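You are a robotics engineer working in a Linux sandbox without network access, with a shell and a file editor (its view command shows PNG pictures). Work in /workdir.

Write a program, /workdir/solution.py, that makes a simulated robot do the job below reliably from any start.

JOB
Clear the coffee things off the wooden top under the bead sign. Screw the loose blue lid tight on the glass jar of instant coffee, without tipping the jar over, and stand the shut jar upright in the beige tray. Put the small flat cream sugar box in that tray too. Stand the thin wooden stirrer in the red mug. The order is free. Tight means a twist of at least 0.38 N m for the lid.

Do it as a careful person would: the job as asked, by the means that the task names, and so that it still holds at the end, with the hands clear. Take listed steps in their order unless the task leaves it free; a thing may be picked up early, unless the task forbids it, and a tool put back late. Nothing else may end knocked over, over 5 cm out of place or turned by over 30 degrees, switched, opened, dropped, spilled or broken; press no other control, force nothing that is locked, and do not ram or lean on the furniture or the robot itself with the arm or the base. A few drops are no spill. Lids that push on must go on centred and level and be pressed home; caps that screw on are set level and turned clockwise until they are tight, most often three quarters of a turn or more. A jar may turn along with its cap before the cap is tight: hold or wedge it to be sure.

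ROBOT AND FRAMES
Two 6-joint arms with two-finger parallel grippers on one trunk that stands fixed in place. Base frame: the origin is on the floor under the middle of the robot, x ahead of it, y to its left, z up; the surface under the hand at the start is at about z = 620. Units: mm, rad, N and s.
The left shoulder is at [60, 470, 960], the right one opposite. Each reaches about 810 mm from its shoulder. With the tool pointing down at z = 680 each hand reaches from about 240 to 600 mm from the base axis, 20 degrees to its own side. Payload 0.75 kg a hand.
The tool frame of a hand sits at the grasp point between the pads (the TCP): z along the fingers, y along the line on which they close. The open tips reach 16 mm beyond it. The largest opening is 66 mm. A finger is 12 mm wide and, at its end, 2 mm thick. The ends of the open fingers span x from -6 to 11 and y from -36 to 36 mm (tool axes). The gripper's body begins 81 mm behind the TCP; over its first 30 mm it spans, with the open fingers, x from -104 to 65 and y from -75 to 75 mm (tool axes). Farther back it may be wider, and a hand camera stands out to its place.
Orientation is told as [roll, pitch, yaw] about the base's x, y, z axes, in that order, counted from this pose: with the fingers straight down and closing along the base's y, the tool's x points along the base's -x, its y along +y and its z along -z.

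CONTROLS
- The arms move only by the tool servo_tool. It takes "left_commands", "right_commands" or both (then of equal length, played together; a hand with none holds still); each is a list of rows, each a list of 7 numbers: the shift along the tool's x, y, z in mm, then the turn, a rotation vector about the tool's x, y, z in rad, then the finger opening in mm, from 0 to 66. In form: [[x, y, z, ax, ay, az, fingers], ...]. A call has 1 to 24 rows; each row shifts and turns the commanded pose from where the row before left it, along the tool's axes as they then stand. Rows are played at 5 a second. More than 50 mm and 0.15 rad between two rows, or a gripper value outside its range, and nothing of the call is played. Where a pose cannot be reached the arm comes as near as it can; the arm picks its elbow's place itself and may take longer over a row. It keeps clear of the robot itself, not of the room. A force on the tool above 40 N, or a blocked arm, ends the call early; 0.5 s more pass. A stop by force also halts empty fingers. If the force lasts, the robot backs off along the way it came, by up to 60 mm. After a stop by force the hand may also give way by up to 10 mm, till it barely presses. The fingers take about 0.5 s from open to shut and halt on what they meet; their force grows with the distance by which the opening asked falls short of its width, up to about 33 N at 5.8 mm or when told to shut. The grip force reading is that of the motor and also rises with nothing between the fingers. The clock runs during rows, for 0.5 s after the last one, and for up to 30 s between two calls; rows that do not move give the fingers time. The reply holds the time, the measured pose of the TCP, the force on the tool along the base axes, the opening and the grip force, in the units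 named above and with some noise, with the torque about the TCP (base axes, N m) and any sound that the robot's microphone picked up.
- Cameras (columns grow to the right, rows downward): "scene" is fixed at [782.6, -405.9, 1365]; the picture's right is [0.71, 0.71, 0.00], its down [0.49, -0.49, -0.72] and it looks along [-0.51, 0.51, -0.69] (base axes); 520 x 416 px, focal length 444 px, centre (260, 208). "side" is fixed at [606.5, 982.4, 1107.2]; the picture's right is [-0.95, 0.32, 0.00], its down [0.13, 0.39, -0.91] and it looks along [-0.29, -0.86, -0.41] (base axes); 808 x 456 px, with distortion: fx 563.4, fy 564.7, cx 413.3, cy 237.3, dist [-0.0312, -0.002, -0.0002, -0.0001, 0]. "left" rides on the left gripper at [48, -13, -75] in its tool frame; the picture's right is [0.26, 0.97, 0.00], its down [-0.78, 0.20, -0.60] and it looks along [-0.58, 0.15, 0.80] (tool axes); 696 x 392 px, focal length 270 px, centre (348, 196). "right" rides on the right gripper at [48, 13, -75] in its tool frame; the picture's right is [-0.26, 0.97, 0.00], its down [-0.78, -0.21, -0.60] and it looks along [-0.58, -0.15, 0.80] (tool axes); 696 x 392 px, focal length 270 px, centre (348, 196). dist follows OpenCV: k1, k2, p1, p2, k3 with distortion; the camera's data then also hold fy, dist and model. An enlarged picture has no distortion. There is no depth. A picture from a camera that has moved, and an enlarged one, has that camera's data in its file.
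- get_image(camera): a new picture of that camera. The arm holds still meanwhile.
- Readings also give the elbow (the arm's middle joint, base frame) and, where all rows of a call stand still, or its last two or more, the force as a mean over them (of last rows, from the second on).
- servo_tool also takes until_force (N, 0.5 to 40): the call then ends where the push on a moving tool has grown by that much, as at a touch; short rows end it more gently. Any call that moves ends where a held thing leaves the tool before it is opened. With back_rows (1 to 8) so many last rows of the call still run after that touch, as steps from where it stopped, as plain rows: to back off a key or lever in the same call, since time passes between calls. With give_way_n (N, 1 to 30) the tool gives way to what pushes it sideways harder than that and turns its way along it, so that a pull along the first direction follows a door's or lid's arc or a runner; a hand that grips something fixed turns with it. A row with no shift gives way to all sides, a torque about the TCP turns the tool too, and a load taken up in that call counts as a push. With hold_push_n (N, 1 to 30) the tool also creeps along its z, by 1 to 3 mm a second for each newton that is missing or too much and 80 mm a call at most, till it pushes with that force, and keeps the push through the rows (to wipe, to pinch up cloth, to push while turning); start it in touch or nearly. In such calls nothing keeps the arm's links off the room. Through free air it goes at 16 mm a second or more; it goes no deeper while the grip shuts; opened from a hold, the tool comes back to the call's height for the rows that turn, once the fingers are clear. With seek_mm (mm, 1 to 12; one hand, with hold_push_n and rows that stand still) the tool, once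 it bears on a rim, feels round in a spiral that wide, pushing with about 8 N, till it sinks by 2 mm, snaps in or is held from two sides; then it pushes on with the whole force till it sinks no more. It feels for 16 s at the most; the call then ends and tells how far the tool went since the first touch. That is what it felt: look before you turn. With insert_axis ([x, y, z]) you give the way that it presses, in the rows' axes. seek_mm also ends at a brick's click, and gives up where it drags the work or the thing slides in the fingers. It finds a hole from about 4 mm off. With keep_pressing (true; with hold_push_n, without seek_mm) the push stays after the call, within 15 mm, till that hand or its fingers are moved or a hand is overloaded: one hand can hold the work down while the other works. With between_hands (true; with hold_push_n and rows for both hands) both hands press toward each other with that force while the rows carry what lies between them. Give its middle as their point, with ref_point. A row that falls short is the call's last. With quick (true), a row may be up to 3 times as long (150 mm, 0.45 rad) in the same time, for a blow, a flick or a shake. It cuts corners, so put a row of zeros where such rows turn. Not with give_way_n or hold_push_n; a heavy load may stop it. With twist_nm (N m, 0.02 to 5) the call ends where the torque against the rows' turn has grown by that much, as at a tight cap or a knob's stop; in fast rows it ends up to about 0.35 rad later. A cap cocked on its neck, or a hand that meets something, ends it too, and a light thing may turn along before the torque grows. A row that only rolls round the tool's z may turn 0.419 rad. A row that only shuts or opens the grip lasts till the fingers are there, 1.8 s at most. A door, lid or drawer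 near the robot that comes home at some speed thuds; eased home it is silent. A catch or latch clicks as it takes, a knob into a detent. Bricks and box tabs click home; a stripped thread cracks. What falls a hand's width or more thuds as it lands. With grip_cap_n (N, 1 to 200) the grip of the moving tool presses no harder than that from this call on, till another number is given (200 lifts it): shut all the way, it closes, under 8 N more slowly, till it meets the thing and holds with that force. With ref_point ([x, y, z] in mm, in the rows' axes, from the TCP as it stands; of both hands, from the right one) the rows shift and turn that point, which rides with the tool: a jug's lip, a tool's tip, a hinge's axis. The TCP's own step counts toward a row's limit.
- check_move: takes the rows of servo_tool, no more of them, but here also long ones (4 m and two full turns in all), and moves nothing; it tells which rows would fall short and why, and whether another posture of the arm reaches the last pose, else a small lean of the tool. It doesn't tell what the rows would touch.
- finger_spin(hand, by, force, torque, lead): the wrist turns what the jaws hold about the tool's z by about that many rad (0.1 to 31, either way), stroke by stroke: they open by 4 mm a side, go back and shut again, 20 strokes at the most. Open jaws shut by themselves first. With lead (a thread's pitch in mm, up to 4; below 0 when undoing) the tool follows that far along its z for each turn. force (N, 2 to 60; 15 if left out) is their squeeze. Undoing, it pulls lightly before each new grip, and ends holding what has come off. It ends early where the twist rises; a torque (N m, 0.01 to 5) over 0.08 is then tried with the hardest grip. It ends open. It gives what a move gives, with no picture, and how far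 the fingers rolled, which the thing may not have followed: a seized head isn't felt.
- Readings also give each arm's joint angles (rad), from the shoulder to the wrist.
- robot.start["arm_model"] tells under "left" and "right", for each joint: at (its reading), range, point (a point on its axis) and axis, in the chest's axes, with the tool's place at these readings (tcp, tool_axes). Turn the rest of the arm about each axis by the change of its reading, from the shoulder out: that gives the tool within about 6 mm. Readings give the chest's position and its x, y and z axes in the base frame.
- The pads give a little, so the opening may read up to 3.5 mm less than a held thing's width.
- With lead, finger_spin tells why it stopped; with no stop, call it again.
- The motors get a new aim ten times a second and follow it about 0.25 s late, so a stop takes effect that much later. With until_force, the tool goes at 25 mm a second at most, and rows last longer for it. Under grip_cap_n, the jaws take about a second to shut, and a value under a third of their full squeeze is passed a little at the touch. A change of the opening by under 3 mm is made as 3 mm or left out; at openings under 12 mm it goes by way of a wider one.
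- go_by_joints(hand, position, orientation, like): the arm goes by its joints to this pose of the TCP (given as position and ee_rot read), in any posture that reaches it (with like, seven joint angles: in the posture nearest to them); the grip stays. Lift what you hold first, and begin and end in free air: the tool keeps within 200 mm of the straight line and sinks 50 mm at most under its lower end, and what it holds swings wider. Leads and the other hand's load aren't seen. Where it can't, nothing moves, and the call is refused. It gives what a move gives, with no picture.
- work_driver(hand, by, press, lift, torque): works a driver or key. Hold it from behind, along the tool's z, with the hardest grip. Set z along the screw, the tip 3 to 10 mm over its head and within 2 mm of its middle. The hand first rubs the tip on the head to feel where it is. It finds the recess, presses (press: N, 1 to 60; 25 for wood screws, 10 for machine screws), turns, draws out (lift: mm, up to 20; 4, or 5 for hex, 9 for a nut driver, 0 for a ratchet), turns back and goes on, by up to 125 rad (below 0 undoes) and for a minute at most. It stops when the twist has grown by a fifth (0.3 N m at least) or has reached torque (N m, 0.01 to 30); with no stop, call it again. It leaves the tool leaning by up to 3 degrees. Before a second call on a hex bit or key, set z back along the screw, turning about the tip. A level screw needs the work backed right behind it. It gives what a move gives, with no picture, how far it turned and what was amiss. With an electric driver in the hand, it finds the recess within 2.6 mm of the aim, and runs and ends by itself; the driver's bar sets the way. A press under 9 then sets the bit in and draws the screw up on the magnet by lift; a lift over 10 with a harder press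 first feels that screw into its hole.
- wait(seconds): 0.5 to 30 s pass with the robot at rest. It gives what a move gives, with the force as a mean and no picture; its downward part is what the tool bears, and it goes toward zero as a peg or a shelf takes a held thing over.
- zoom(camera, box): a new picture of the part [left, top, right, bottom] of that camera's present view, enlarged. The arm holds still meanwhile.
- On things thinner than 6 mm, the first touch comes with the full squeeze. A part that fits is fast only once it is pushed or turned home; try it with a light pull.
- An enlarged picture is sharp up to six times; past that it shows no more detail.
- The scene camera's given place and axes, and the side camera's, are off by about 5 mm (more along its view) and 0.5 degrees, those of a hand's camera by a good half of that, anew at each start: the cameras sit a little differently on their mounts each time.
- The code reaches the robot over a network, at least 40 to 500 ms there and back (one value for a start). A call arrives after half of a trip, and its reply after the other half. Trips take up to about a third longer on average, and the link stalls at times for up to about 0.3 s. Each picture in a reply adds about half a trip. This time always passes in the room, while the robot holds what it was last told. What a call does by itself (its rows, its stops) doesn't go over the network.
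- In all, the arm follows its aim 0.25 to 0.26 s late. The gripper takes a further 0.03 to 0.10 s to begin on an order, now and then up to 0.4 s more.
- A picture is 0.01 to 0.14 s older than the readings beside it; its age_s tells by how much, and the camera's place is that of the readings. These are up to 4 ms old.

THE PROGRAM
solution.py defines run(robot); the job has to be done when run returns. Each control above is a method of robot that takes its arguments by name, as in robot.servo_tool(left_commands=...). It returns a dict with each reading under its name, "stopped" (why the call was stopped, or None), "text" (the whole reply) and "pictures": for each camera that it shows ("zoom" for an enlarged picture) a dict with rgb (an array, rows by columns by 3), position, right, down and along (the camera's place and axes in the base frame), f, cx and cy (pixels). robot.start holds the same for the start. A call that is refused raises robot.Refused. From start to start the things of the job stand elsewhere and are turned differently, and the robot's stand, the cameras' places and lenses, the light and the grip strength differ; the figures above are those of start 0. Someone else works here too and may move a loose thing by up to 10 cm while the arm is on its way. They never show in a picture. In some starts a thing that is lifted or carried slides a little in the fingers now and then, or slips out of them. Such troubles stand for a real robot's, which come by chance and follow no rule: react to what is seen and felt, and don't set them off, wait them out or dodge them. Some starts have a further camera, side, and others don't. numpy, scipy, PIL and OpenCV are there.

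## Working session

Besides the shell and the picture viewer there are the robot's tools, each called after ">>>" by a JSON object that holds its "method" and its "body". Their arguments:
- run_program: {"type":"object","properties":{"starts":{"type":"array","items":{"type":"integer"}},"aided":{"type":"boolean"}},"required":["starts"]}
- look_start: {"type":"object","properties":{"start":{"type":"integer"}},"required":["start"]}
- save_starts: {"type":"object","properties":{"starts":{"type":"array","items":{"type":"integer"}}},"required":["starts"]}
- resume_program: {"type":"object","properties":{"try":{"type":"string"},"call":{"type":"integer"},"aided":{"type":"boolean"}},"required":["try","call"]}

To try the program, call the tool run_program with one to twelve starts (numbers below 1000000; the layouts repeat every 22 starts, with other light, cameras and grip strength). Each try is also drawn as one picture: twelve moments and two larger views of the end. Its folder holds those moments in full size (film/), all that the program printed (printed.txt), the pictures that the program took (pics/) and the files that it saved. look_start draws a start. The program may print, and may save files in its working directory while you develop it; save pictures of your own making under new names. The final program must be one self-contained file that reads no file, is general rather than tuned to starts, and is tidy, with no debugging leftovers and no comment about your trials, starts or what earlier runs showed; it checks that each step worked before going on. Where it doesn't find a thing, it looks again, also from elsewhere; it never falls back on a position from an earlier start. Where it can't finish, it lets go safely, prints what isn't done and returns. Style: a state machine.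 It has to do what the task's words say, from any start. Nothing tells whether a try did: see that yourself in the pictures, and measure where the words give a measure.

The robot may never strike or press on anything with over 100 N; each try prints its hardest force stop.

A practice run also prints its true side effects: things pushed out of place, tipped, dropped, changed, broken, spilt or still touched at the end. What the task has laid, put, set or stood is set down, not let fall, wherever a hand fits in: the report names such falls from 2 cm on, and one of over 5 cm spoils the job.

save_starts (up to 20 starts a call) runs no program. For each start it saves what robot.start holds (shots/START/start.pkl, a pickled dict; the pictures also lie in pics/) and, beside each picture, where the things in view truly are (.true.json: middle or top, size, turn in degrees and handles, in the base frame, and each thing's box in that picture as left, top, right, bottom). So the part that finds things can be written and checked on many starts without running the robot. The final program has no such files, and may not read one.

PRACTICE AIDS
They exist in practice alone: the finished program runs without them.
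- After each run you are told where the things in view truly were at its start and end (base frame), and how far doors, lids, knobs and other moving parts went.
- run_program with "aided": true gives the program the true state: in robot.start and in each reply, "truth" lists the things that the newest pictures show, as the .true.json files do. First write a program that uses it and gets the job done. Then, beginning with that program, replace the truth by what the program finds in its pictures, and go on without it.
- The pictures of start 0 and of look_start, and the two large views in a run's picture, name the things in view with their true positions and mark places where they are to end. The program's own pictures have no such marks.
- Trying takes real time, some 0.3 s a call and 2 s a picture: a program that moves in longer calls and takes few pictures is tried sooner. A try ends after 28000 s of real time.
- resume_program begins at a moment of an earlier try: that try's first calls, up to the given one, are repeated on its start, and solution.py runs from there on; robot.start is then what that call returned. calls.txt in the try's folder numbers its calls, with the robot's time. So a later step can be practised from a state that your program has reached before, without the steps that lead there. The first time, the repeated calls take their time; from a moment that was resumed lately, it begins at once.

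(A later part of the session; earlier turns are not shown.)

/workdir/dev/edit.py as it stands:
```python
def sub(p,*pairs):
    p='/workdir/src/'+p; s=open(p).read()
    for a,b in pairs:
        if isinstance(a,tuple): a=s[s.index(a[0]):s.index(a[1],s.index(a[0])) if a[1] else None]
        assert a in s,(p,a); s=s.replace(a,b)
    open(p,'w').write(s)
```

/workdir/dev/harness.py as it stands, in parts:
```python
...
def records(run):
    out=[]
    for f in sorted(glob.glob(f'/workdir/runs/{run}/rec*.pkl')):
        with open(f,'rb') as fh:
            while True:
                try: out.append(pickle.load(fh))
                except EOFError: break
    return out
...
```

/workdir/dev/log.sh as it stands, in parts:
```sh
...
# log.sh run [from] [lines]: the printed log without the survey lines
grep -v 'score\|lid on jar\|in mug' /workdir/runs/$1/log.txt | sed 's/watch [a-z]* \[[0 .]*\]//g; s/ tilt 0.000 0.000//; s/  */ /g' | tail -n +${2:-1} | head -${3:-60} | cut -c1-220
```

```bash
cd /workdir
for s in 0 1 3 5 6 7 8 9 10 15; do echo "== $s"; grep -h 'Tightening\|right sees\|close\|astride\|  down\|wedged\|twist\|run down' runs/044_start$s/log.txt | sed 's/   */ /g; s/\[ /[/g; s/stopped in row//; s/(left hand): the//; s/ -\?0\. -\?0\. *\]/]/; s/grew by the.*//; s/ None//' | awk '/STEP|right sees|run down/{printf "\n"} {printf "%s", $0}' | cut -c1-520 | head -9; echo; done
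```

```text
== 0

 run down [-0.2 1.2 -0.9] [6.2 -6. 22.6] [0.27 0.42 0.47] [-0.002 -0. 0.005 0.004 -0.001 0.035]
STEP 280.4 lid_to_jar 12.0 Tightening [358.81 145.07 776. 0. 1.2 ]
 right sees [0. -2.2 -3. ] close [-0.4 -0.1 -0.6] [-1.6 -4.5 -2.8] astride [0.4 -1. 0.9] [-10. -21.8 11.7] down [3.1 1.8 1.6] [-13.1 -28.9 19. ] wedged [2.9 2.3 7.3] [2.4 1.4 15.4] twist 0.449 [0.11 0.39 0.62] [0.2 -0.2 15.6]  wedged [1.8 -0. 0.9] [-3.4 -12.4 19.9] twist 0.210 [0.05 0.4 0.06] [-3.2 -5.6 0.9]  15  torque grew by  wedged [1.6 0.3 0.9] [5.4 11.4 8.8] twist 0.345 [-0.47 0.08 0.23] [2.2 4.1 2.7]  wedged [-3.8 -13.2 -31.5] [-4.8 -8.4 7.3] twist 0.459 [-0.85 0.02 0.16] [-2.5 -9.2 5.5]  wedged [-2.8 -13.3 

== 1

 run down [1.1 4.3 -2.2] [-2.6 4.8 19.2] [0.05 -0.2 0.33] [-0.003 0.008 0.005 0.001 0. 0.017]
STEP 310.9 lid_to_jar 24.0 Tightening [377.44 103.04 776. 0. 1.18]
 right sees [0.9 -2.2 -2.8] close [-0.1 -0.6 0.2] [-6.3 -10.8 8.7] astride [0.9 0.4 0.6] [-7.6 -11.7 8. ] down [1.6 1. 0.5] [-9.2 -15.5 14.7] wedged [2.4 1.9 5.7] [-9.4 -15.2 24.3] twist 0.183 [-0.11 0.18 -0.09] [-2.4 -3.9 1. ]  13  torque grew by  wedged [0.9 2.1 5.4] [0.8 0.6 15.7] twist 0.279 [-0.11 0.15 -0.09] [-2.2 -5. 1.6]  8  torque grew by t

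== 3

 run down [-2.1 2.2 -2.1] [1.5 -2.5 24.9] [0.34 0.11 0.3 ] [0.002 0.002 0.008 0.003 -0.002 0.026]
STEP 427.9 lid_to_jar 24.0 Tightening [372. 102.07 776. 0. 1.19]
 right sees [1.7 -2.7 -2.6] close [0.2 0.6 0.2] [-6. -12.4 9.4] astride [1.9 -1.3 1.1] [-10.3 -19.9 12.6] down [3.6 0.3 1.1] [-9.3 -23.9 17.6] wedged [3.5 1.4 6.6] [-1.8 -7.3 21.2] twist 0.423 [-0.53 0.23 -0.15] [-0.8 -1.3 2.3]  24  torque grew by  wedged [2.5 -0.3 0.9] [3.2 4.9 10.3] twist 0.550 [-0.22 0.14 0.12] [3.3 0.9 9.4]  wedged [-3.4 -11.3 -27. ] [-2.5 -4.1 6.7] twist 0.454 [-0.72 -0.37 0.27] [-0.9 -5.8 5.2]  wedged [-7.5 -11.2 -31. ] [0.6 2.3 -1.3] twist 0.441 [-0.19 0.34 0.29] [-0.8 -2. 1.7]  wedged [-5.1
STEP 734.6 lid_to_jar 24.0 Tightening [370.52 99.67 776. 0. 1.2 ]
 right sees [1.2 -3.1 -2.8] close [-0. 0.3 -0.] [-5. -11.3 10.3] astride [1.9 -2.7 0.7] [-9.5 -22.3 13.8] down [3.9 -1.1 0.8] [-12.7 -25.2 18.9] wedged [4.4 0.2 6.5] [-6.5 -15.1 26. ] twist 0.200 [-0.48 0.1 -0.19] [-1. -2.9 0.9]  13  torque grew by  wedged [2.7 -1. 1.4] [-2.7 -5.8 17.2] twist 0.311 [-0.57 -0.33 0.55] [-3. -4.4 15.4]  wedged [-1. -2.4 -5.3] [-1.1 -4.2 11.5] twist 0.487 [0.23 0.07 0.04] [0.3 -0.5 5.4]  wedged [-7.3 -10.5 -29.8] [-5.3 -7.3 6.6] twist 0.454 [-0.59 -0.37 0.08] [-3.3 -3.5 5.7]  wedged [-
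STEP 1064.2 lid_to_jar 24.0 Tightening [379.81 121.33 776. 0. 1.16]
 right sees [0.3 -1.7 -3.1] close [0.4 -0.1 -0.6] [-8.2 -13.3 10.4] astride [0.5 -1.5 -0.5] [-11.9 -21.5 14. ] down [2. -0.1 -0.4] [-10. -22.4 16.1] wedged [2.2 0.9 5. ] [-10.2 -19.2 26.1] twist 0.042 [-0.19 0.23 0.01] [-0.3 -0.6 0.8]  6  torque grew by t wedged [1.7 1.7 5.1] [-0.2 1.1 14.3] twist 0.066 [-0.07 0.19 0.03] [0. -0.4 0. ]  5  torque grew by t

== 5

 run down [-0.1 4.6 -4.9] [-6.1 7.1 17.4] [-0.31 -0.33 0.18] [-0.005 0.008 0.01 0.002 -0.006 0.021]
STEP 313.4 lid_to_jar 24.0 Tightening [374.41 103.3 776. 0. 1.18]
 right sees [-0.6 -5.1 -4.9] close [-1.9 0.4 -0.8] [4.6 8.4 -11.2] astride [-0. -1.5 0.9] [-8.4 -12.1 9.1] down [2.8 0.2 -0.9] [-9.9 -20.8 15.7] wedged [3.2 1.2 4.5] [-5.6 -9.7 20.4] twist 0.217 [-0.4 -0.05 -0.02] [-1.7 -4.8 2.6]  14  torque grew by  wedged [0.7 0.9 4. ] [7.2 14.8 9.3] twist 0.278 [-0.27 -0.15 0.03] [-1.2 -4.2 2.4]  7  torque grew by t

== 6

 run down [-1.7 2.3 -2.9] [3.1 -3.6 20. ] [0.19 0.25 0.41] [0. 0.004 0.008 0.003 -0.004 0.02 ]
STEP 344.1 lid_to_jar 24.0 Tightening [375.3 100.3 776. 0. 1.18]
 right sees [2.4 -4. -3.2] close [-0.2 0.3 -0.6] [-2.2 -7.2 -2.5] astride [3.1 -3.1 -0.8] [-10.5 -23.1 13.2] down [5.4 -1.6 -0.6] [-11. -23. 16.3] wedged [5.2 0. 5. ] [-6.3 -15.5 23.5] twist 0.273 [-0.13 0.19 -0.17] [0. -1.7 1.2]  17  torque grew by  wedged [5.5 0.2 5. ] [1.8 -0.7 14.6] twist 0.280 [-0.07 0.16 -0.01] [-0.7 -2.3 1.4]  5  torque grew by t

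== 7

 run down [-2.8 0.9 -0.4] [-11.6 10.8 26.2] [-0.31 -0.13 0.32] [0.004 -0.003 0.013 0.005 -0.005 0.023]
STEP 277.9 lid_to_jar 24.0 Tightening [372.63 113.48 776. 0. 1.18]
 right sees [-0.2 -2.7 -3.1] close [0.1 -0.3 0.4] [-5.3 -11.6 8.2] astride [0.7 -3. -0.2] [-11.4 -22.3 13.2] down [3.6 0. 0.2] [-12.6 -26.5 19.7] wedged [4. 1.7 6. ] [-2.2 -6.8 19.9] twist 0.339 [-0.35 0.06 0. ] [-2.4 -4.2 2. ]  19  torque grew by  wedged [1. -0.5 -0.3] [1.4 2.3 10.2] twist 0.481 [-0.14 -0.43 0.2 ] [0.6 2.4 3.2]  wedged [-7.6 -10.5 -29.5] [-2.9 -6. 5.2] twist 0.471 [-0.44 -0.17 0.19] [-2.5 -6.8 5.1]  wedged [-9.8 -10.1 -31.7] [-3.1 -3.9 4.7] twist 0.461 [0.12 0.34 0.11] [-1.9 -2.3 1.8]  wedged [-6.
STEP 487.0 lid_to_jar 24.0 Tightening [375.93 122.78 776. 0. 1.17]
 right sees [-0.6 -1.9 -2.9] close [-0.4 -0.7 -2.] [5.5 10.9 -11.6] astride [0.4 -1. -1.2] [-10. -23.3 15.1] down [2. 0.6 -0.9] [-12.8 -23.4 17.9] wedged [2.2 1.8 5. ] [-0.7 -6.4 18.7] twist 0.045 [-0.16 0.25 0.01] [-3.3 -4.7 2.3]  5  torque grew by t wedged [0.7 1.7 4.6] [0. 1. 14.1] twist 0.149 [0.1 0.35 0.63] [1.1 1.5 13.4]  wedged [-0.1 0. 1.5] [2.2 4.8 10.6] twist 0.470 [-0.39 -0.25 0.12] [0.9 1.1 4. ]  wedged [-7.1 -11. -29.6] [-4.6 -7.3 6.4] twist 0.454 [-0.46 0.35 0.44] [-3.7 -7. 5.5]  wedged [-7. -11.8 -31
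STEP 781.2 lid_to_jar 24.0 Tightening [378.93 126.44 776. 0. 1.16]
 right sees [-1.1 -2.2 -3.1] close [-1. -0.5 -0.5] [4.4 9.8 -8. ] astride [-0.3 -1.3 -1.4] [-11.9 -23.3 14.1] down [1.3 0.3 -1.2] [-11.1 -22.4 16.3] wedged [1.6 1.5 4.6] [-5.6 -12.1 21.7] twist 0.036 [0.03 0.32 0.03] [-3.8 -5.6 3.1]  5  torque grew by t wedged [0.2 1. 4.2] [2.6 4.8 13.7] twist 0.132 [-0.43 -0.39 0.81] [-2.1 0.4 16.9]  wedged [-0.6 0.7 3.7] [-10. -18. 22.4] twist 0.102 [-0.01 0.23 -0.08] [-2.1 -4.6 1.4]  10  torque grew by  wedged [-1.1 1.4 3.3] [-2.3 -8.2 17.1] twist 0.109 [0.05 0.28 0. ] [-3.5 -4.

== 8

 run down [3.1 1.9 -1.1] [2.5 0.4 18.1] [-0.16 0.05 0.14] [-0.004 0.003 0.004 -0.002 -0.005 0.02 ]
STEP 328.9 lid_to_jar 24.0 Tightening [379.81 98.22 776. 0. 1.17]
 right sees [2.1 -2.2 -3.2] close [0.2 0.4 -0.4] [5. 7. -12.1] astride [3.3 -2.3 0.2] [-6.8 -12.8 9.9] down [5. -0.9 -0.4] [-8.9 -19.8 17.4] wedged [5.5 0.2 5.6] [-6. -13.4 23.2] twist 0.264 [-0.35 0.13 -0.13] [-3.1 -4.1 2.2]  17  torque grew by  wedged [3.7 0.5 4.7] [0.9 2.6 13.4] twist 0.384 [-0.33 0.01 0.42] [1.7 2.3 13.1]  wedged [3.8 -1.7 2. ] [3.1 0.1 12.7] twist 0.477 [0.06 -0.25 0.08] [1.4 -0.8 3.6]  wedged [-5.5 -12.9 -30.7] [-1.8 -5.5 5.1] twist 0.439 [-0.83 -0.07 0.31] [-2.3 -5.6 5.5]  wedged [-4.9 -13.4
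STEP 640.4 lid_to_jar 24.0 Tightening [385.48 100.93 776. 0. 1.15]
 right sees [0.4 -2.3 -3.4] close [0.7 -1.1 -2.6] [5.5 7. -12.5] astride [2.2 -3.2 -1.1] [-11.5 -22.5 14.6] down [4.4 -1.6 -1.1] [-12.5 -24.9 17.3] wedged [5. -0.7 5. ] [-10.5 -20.1 26.4] twist 0.472 [0.1 -0.47 0.2 ] [0.2 1.3 4. ]  wedged [-7.8 -11.1 -36.5] [0.6 1.3 1.9] twist 0.457 [0. 0.27 0.17] [1.1 0. 4. ]  wedged [-7.6 -13.6 -38.9] [-2. -5.5 4.7] twist 0.434 [-0.89 -0.44 0.33] [-0.8 -4. 3. ]  wedged [-8.4 -13.5 -40.1] [1.9 1.7 1.3] twist 0.444 [-0.67 -0.39 0.32] [0.9 -2.6 1.4]  wedged [-6.7 -15.8 -42.1] [0.5 -
STEP 956.1 lid_to_jar 24.0 Tightening [415.22 106.3 776. 0. 1.06]
 right sees [-0.6 -2.3 -3.7] close [0.8 0.6 1.3] [6.9 10.1 -9.3] astride [1.3 -1.2 -0.4] [-7.6 -14.7 11.4] down [3.1 -0.1 -0.9] [-12.4 -20.1 15.7] wedged [2.9 0.5 4.9] [-4.9 -12.3 22.2] twist 0.172 [-0.55 -0.03 -0.33] [-2.5 -4.5 1.6]  12  torque grew by  wedged [2.3 0.7 4.6] [1.8 2.7 12.3] twist 0.188 [-0.28 -0.05 -0.07] [-2.4 -4.3 1. ]  6  torque grew by t

== 9

 run down [-0.9 4.5 -2.7] [2.5 -3.9 23.8] [0.24 0.36 0.45] [-0.001 0.002 0.008 -0.001 0.002 0.025]
STEP 608.5 lid_to_jar 24.0 Tightening [373.81 119.81 776. 0. 1.18]
 right sees [-0.7 -5. -3.4] close [0.5 -0.1 0.] [1.6 0.4 -4.5] astride [1.3 -1.3 -0.1] [-11.3 -23. 14.2] down [2.8 0.1 0.] [-9.4 -23.2 17. ] wedged [2.9 1.3 5.4] [-2.3 -7.3 19.9] twist 0.409 [-0.12 0.02 -0.16] [-0.2 -2.3 -0.5]  23  torque grew by  wedged [-0.3 1.2 2.3] [5.1 8.7 9.3] twist 0.506 [-0.71 -0.29 0.68] [1.4 3.5 11.7]  wedged [-0.3 -1.2 -1.8] [-3.3 -8. 15.7] twist 0.491 [-0.18 -0.28 0.11] [0.4 -1.8 2.9]  wedged [-6.4 -10.3 -29.8] [0.6 1.9 1.3] twist 0.428 [-0.73 -0.06 0.41] [-1.4 -2.3 4.2]  wedged [-5.8 -
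STEP 947.0 lid_to_jar 24.0 Tightening [380.41 125.52 776. 0. 1.16]
 right sees [-0.2 -4.3 -3.6] close [0.1 0.3 0.3] [5.9 11. -10.2] astride [1.2 -2.9 -0.5] [-11.5 -26.6 13.9] down [2.7 -0.5 -0.6] [-11.3 -25. 18.3] wedged [3. 0.5 5. ] [-4.1 -11.6 21.5] twist 0.368 [-0.32 0.11 -0.42] [-0.5 -0.5 0.6]  21  torque grew by  wedged [0.5 -0.9 -3.3] [2.8 3.5 8.4] twist 0.476 [-0.11 -0.11 0.22] [1.6 1. 2.8]  wedged [-5.3 -11.5 -30.1] [0.5 -3.3 3.4] twist 0.409 [-0.34 0.04 0.27] [0. -3. 2.6]  wedged [-6.7 -13.1 -33.9] [-5.4 -9.6 6.2] twist 0.404 [-0.45 -0.18 0.14] [-2. -4.7 1.1]  wedged [-7.

== 10

 run down [1.1 3.6 -1.8] [-2.6 3.8 20.8] [-0.04 -0.22 0.31] [-0. 0.003 0.005 -0.005 -0.001 0.031]
STEP 419.9 lid_to_jar 24.0 Tightening [361.22 94.33 776. 0. 1.22]
 right sees [-0.2 -3. -1.9] close [-0.4 0.3 -0.3] [-5.5 -11.9 8.8] astride [0.9 -1.5 0.7] [-7.4 -14.5 9.8] down [2.7 -0. 0.6] [-13.2 -20.4 18.4] wedged [3.5 1.8 6.7] [-8.1 -16.3 25.1] twist 0.154 [-0.04 -0.01 -0.12] [-1.8 -4.1 2.5]  12  torque grew by  wedged [3.2 2. 6.7] [-0.8 -1.8 16.7] twist 0.251 [-0.34 -0.37 0.72] [-2.8 -3. 16.7]  wedged [2.4 1.4 6.3] [0.6 0.6 15. ] twist 0.023 [-0.02 -0.21 -0.15] [-0.8 -3.4 2.5]  5  torque grew by t wedged [1.1 1.6 5.9] [-5.9 -7.8 18.7] twist 0.042 [0.03 -0.09 -0.02] [-1.5 -4

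== 15

 run down [-2.5 2.4 -0.7] [-4.9 3.7 23.5] [-0.23 -0.22 0.37] [0.003 -0.004 0.017 -0.002 -0.008 0.029]
STEP 264.0 lid_to_jar 24.0 Tightening [405.3 107.52 776. 0. 1.09]
 right sees [-1.2 -2.8 -3.4] close [0.5 -0.5 -0.4] [6.5 8.2 -10.5] astride [0.8 -0.6 -0.8] [-10.1 -18.1 11.6] down [1.3 -0.3 -0.9] [-8. -16.5 13.7] wedged [1.4 0.9 4.5] [-11.5 -20.7 27.2] twist 0.083 [-0.41 0.18 -0.01] [-2.4 -3.4 2.9]  8  torque grew by t wedged [1.5 1.5 4.8] [-4.2 -7.7 17. ] twist 0.106 [-0.32 0.12 0.05] [-2.1 -2. 1.5]  5  torque grew by t
```

```bash
cd /workdir/dev; cat > t_tight.py <<'E'
import sys; sys.path.insert(0,'/workdir/dev')
import harness, numpy as np
for run in sys.argv[1:]:
    T={}; out=[]; prev=None; rel0=None; n_=0
    for i,(n,kw,r) in enumerate(harness.records(run)):
        if not isinstance(r,dict): continue
        old=dict(T)
        for x in r.get('truth') or []:
            if 'centre' in x: T[x['name']]=x
        if 'twist_nm' in kw:
            w=lambda a:(a+180)%360-180
            rel=lambda T:T['lid']['yaw']-T['coffee jar']['yaw']
            st='S' if r['stopped'] and 'torque' in r['stopped'] else '-'
            dl=w(rel(old)-rel(T)); dj=w(old['coffee jar']['yaw']-T['coffee jar']['yaw'])
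            out.append(f"{'| ' if prev is None or i-prev>12 else ''}{st}{dl:.0f}/{dj:.0f}"); prev=i
    print(run,' '.join(out).replace(' -0/2',' .').replace(' -1/2',' .'))
E
python3 t_tight.py 043_start{2,4} 044_start{0,1,3,5,6,7,8,9,10,15}
```

```text
043_start2 | S5/1
043_start4 | S13/0
044_start0 | -7/17 S10/1 --1/8 .5 .5 .5 .5 .5 .3 -0/0 -0/0 --1/0 -1/0 -0/0
044_start1 | S10/1 S5/0
044_start3 | S6/16 --1/8 .5 .5 .5 .5 .6 .6 --1/26 .6 --1/27 .6 .4 .5 | S0/9 --1/7 .6 .7 --1/27 .6 .5 .5 .5 .6 .7 .6 .6 .7 | S2/0 S1/0
044_start5 | S12/0 S1/3
044_start6 | S13/1 S1/0
044_start7 | S8/9 --1/9 .5 .6 --1/27 .7 .5 .7 .5 --1/27 .6 -0/-7 | S0/1 -1/6 --1/27 .5 .7 --1/26 .4 .4 .5 .5 .5 .6 .6 .5 | S0/1 -5/1 S2/3 S0/1
044_start8 | S14/0 -0/7 .7 .5 .5 .5 .6 .5 --1/26 .6 .6 .6 .6 .5 | --1/26 .5 .4 .6 .5 --1/26 .5 .6 .5 .6 .3 .4 --1/27 -0/0 | S5/4 S0/1
044_start9 | S10/10 --1/6 --1/27 .5 .5 .4 .5 .5 .6 .5 .0 -1/0 -0/6 . | S0/17 -0/8 .6 .6 .4 .4 .4 .5 .6 .6 .6 .7 .5 S1/15
044_start10 | S8/0 -6/0 S1/0 S2/0
044_start15 | S5/0 S1/0
```

```bash
cd /workdir
for s in 1 5 7 8 10 15; do echo "== $s"; tail -9 runs/044_start$s/log.txt | grep -v 'watch\|width' | sed 's/   */ /g; s/score //; s/quality //' | cut -c1-120 | tr '\n' ';'; echo; done; grep -h 'has been moved' runs/044_start{0,9,3}/log.txt | cut -c1-150; grep -h 'STEP\|grasp\|Setb' runs/044_start11/log.txt | head -5 | cut -c1-150;  grep -B6 'Setb' runs/044_start10/log.txt | head -8 | cut -c1-150; grep -h 'STEP\|Setb' runs/044_start9/log.txt | cut -c1-130 | head -12
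```

```text
== 1
 sugar box 624 0.89 1.00 [395.2 336.7 624. ]; tray 620 0.65 0.84 [356.7 384.5 620. ]; jar 620 0.38 1.00 [729. 397. 620.]; mug 620 0.52 0.79 [541.7 -64.2 620. ]; lid on jar 0.08 [729.3 395.2 763.1]; lid 624 0.39 0.14 [304.7 481.3 624. ]; in mug [0.03 0.05 0.02 0.13 0.02 0. 0.05 0.1 ]; sugar box 624 0.83 0.98 [395.2 336.7 624. ];Not done: stand the jar in the tray.;
== 5
 jar 624 0.43 1.00 [567. 406. 624.]; mug 620 0.36 0.86 [ 446.9 -244.3 620. ]; lid on jar 0.99 [560.5 402.4 764.4]; in mug [0.01 0.01 0. ]; stirrer 624 0.52 0.66 [466.3 423.5 624. ]; sugar box 624 0.92 1.00 [541.9 297. 624. ];Not done: stand the stirrer in the mug.;
== 7
 tray 620 0.70 0.31 [ 686.1 -465.8 620. ]; jar 620 0.30 1.00 [ 255. -122. 620.]; mug 620 0.49 0.80 [ 485.1 -179. 620. ]; lid on jar 0.03 [ 271.9 -130.3 787.4]; lid 620 0.35 0.08 [598.1 436.6 620. ]; in mug [0. 0. 0. 0. 0. 0. 0. 0.]; stirrer 620 0.76 0.99 [ 359.4 -195.7 620. ]; sugar box 620 0.34 0.33 [ 324.6 -288.3 620. ];Not done: stand the jar in the tray; put the sugar box in the tray; stand the stirrer in the mug.;
== 8
 tray 620 0.66 0.47 [320.3 313.3 620. ]; jar 620 0.34 1.00 [729. 106. 620.]; mug 620 0.50 0.78 [ 450. -102.8 620. ]; lid on jar 0.19 [733.1 118.1 790.1]; lid 620 0.30 0.08 [524.6 351.6 620. ]; in mug [0. 0. 0. 0. 0. 0. 0.]; stirrer 620 0.82 0.99 [ 323.6 -236.8 620. ]; sugar box 620 0.44 0.19 [288.1 602.9 620. ];Not done: stand the jar in the tray; put the sugar box in the tray; stand the stirrer in the mug.;
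== 10
 tray 620 0.74 0.33 [608.7 583.8 620. ]; jar 620 0.38 1.00 [729. 94. 620.]; mug 620 0.58 0.83 [ 602.7 -250.5 620. ]; lid on jar 0.20 [745.6 77.1 786.2]; lid 620 0.20 0.07 [418.8 378.6 620. ]; in mug [0. 0. 0. 0. 0. 0. 0.]; stirrer 620 0.89 0.99 [ 397.7 -353.2 620. ]; sugar box 620 0.80 0.98 [ 543.4 -113.8 620. ];Not done: stand the jar in the tray; put the sugar box in the tray; stand the stirrer in the mug.;
== 15
 jar 624 0.40 1.00 [483. 436. 624.]; mug 620 0.47 0.73 [522.6 61.9 620. ]; lid on jar 1.00 [480. 433.9 764.7]; in mug [0.03 0. 0.03 0.04 0.03]; sugar box 620 0.51 0.84 [603.6 159.8 620. ];Not done: put the sugar box in the tray.;
   watch tray []   watch mug [0. 0.]   watch jar [0.42]Setback: the jar has been moved.
   watch tray []   watch mug [0. 0.]   watch jar [0.39]Setback: the jar has been moved.
   watch tray []   watch mug [0. 0.]   watch jar [0.39]Setback: the jar has been moved.
   watch tray []   watch mug [0. 0.]   watch jar [0.39]Setback: the jar has been moved.
   watch mug [0. 0.]   watch tray [0.]   watch jar [0.27]Setback: the jar has been moved.
   watch mug [0. 0.]   watch tray [0.]   watch jar [0.2  0.26]Setback: the jar has been moved.
   watch mug [0. 0.]   watch tray [0.]   watch jar [0.29]Setback: the jar has been moved.
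Setback: the stirrer has been moved.
STEP 59.4 lid_to_jar 12.0 Transfer [354.   -71.   772.     0.35   0.  ] left jar 18 [365.    95.   772.     0.35   0.  ]
   at grasp [-0.6   0.6   0.56  0.    0.  ] [-10.1  18.9   2.6]
Setback: the left arm was stopped: stopped in row 2 (left hand): the force on the tool passed its limit at 40 N (the readings are from after the stop)
STEP 128.2 lid_to_jar 12.0 Transfer [357.   -74.   772.     0.35   0.  ] left jar 18 [365.    95.   772.     0.35   0.  ]
   at grasp [-0.89  0.42  0.04 -0.    0.  ] [-11.3  19.4   4. ]
   sugar box 620 score 0.74 quality 0.89 [ 543.5 -113.7  620. ]
STEP 61.0 lid_to_jar 12.0 Transfer [453.   -20.   772.     0.35   0.  ] left jar 18 [365.    95.   772.     0.35   0.  ]
   watch jar [0.1  0.04]   watch tray [0.02]   watch mug [0. 0.]   look jar q 0.68 d [-4.7 -0.4  0. ] tilt 0.000 0.000
   look jar q 0.65 d [ 0.  -0.3  0. ] tilt 0.000 0.000
   at grasp [ 0.43  1.18 -1.59 -0.   -0.  ] [-14.6  18.    4.5]
   width 59.5 20.3
Setback: the left arm was stopped: stopped in row 2 (left hand): the force on the tool passed its limit at 40 N (the readings are from after the stop)
--
STEP 64.5 lid_to_jar 24.0 Transfer [462.   97.  772.    0.2   0. ] left jar 18 [380.   95.  772.    0.2   0. ]
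STEP 128.4 lid_to_jar 24.0 Transfer [381.  97. 772.   0.   0.] left jar 18 [380. 110. 772.   0.   0.]
STEP 196.5 lid_to_jar 24.0 Transfer [303.87 -42.21 634.5    0.     0.38] right lid 18 [305.     5.   634.5    0.     0.76]
STEP 261.7 lid_to_jar 24.0 Capping [303.52   7.   634.5    0.     1.14]
STEP 383.1 box_to_tray 24.0 Transfer [440.01   3.01 629.5    0.5    0.51] left sugar box 85 [430.62 311.52 633.5    0.5    0.38]
   watch mug [0. 0.]   watch tray [0.]   watch jar [0.27]Setback: the jar has been moved.
STEP 458.3 box_to_tray 24.0 Transfer [440.01   3.01 629.5    0.5    0.51] left sugar box 85 [430.62 311.27 633.5    0.5    0.38]
   watch mug [0. 0.]   watch tray [0.]   watch jar [0.2  0.26]Setback: the jar has been moved.
STEP 534.0 box_to_tray 24.0 Transfer [440.17   3.01 629.5    0.5    0.52] left sugar box 85 [430.62 311.52 633.5    0.5    0.38]
   watch mug [0. 0.]   watch tray [0.]   watch jar [0.29]Setback: the jar has been moved.
STEP 608.5 lid_to_jar 24.0 Tightening [373.81 119.81 776.     0.     1.18]
Setback: the right arm was stopped: stopped in row 12 (right hand): the force on the tool passed its limit at 40 N (the readings a
```

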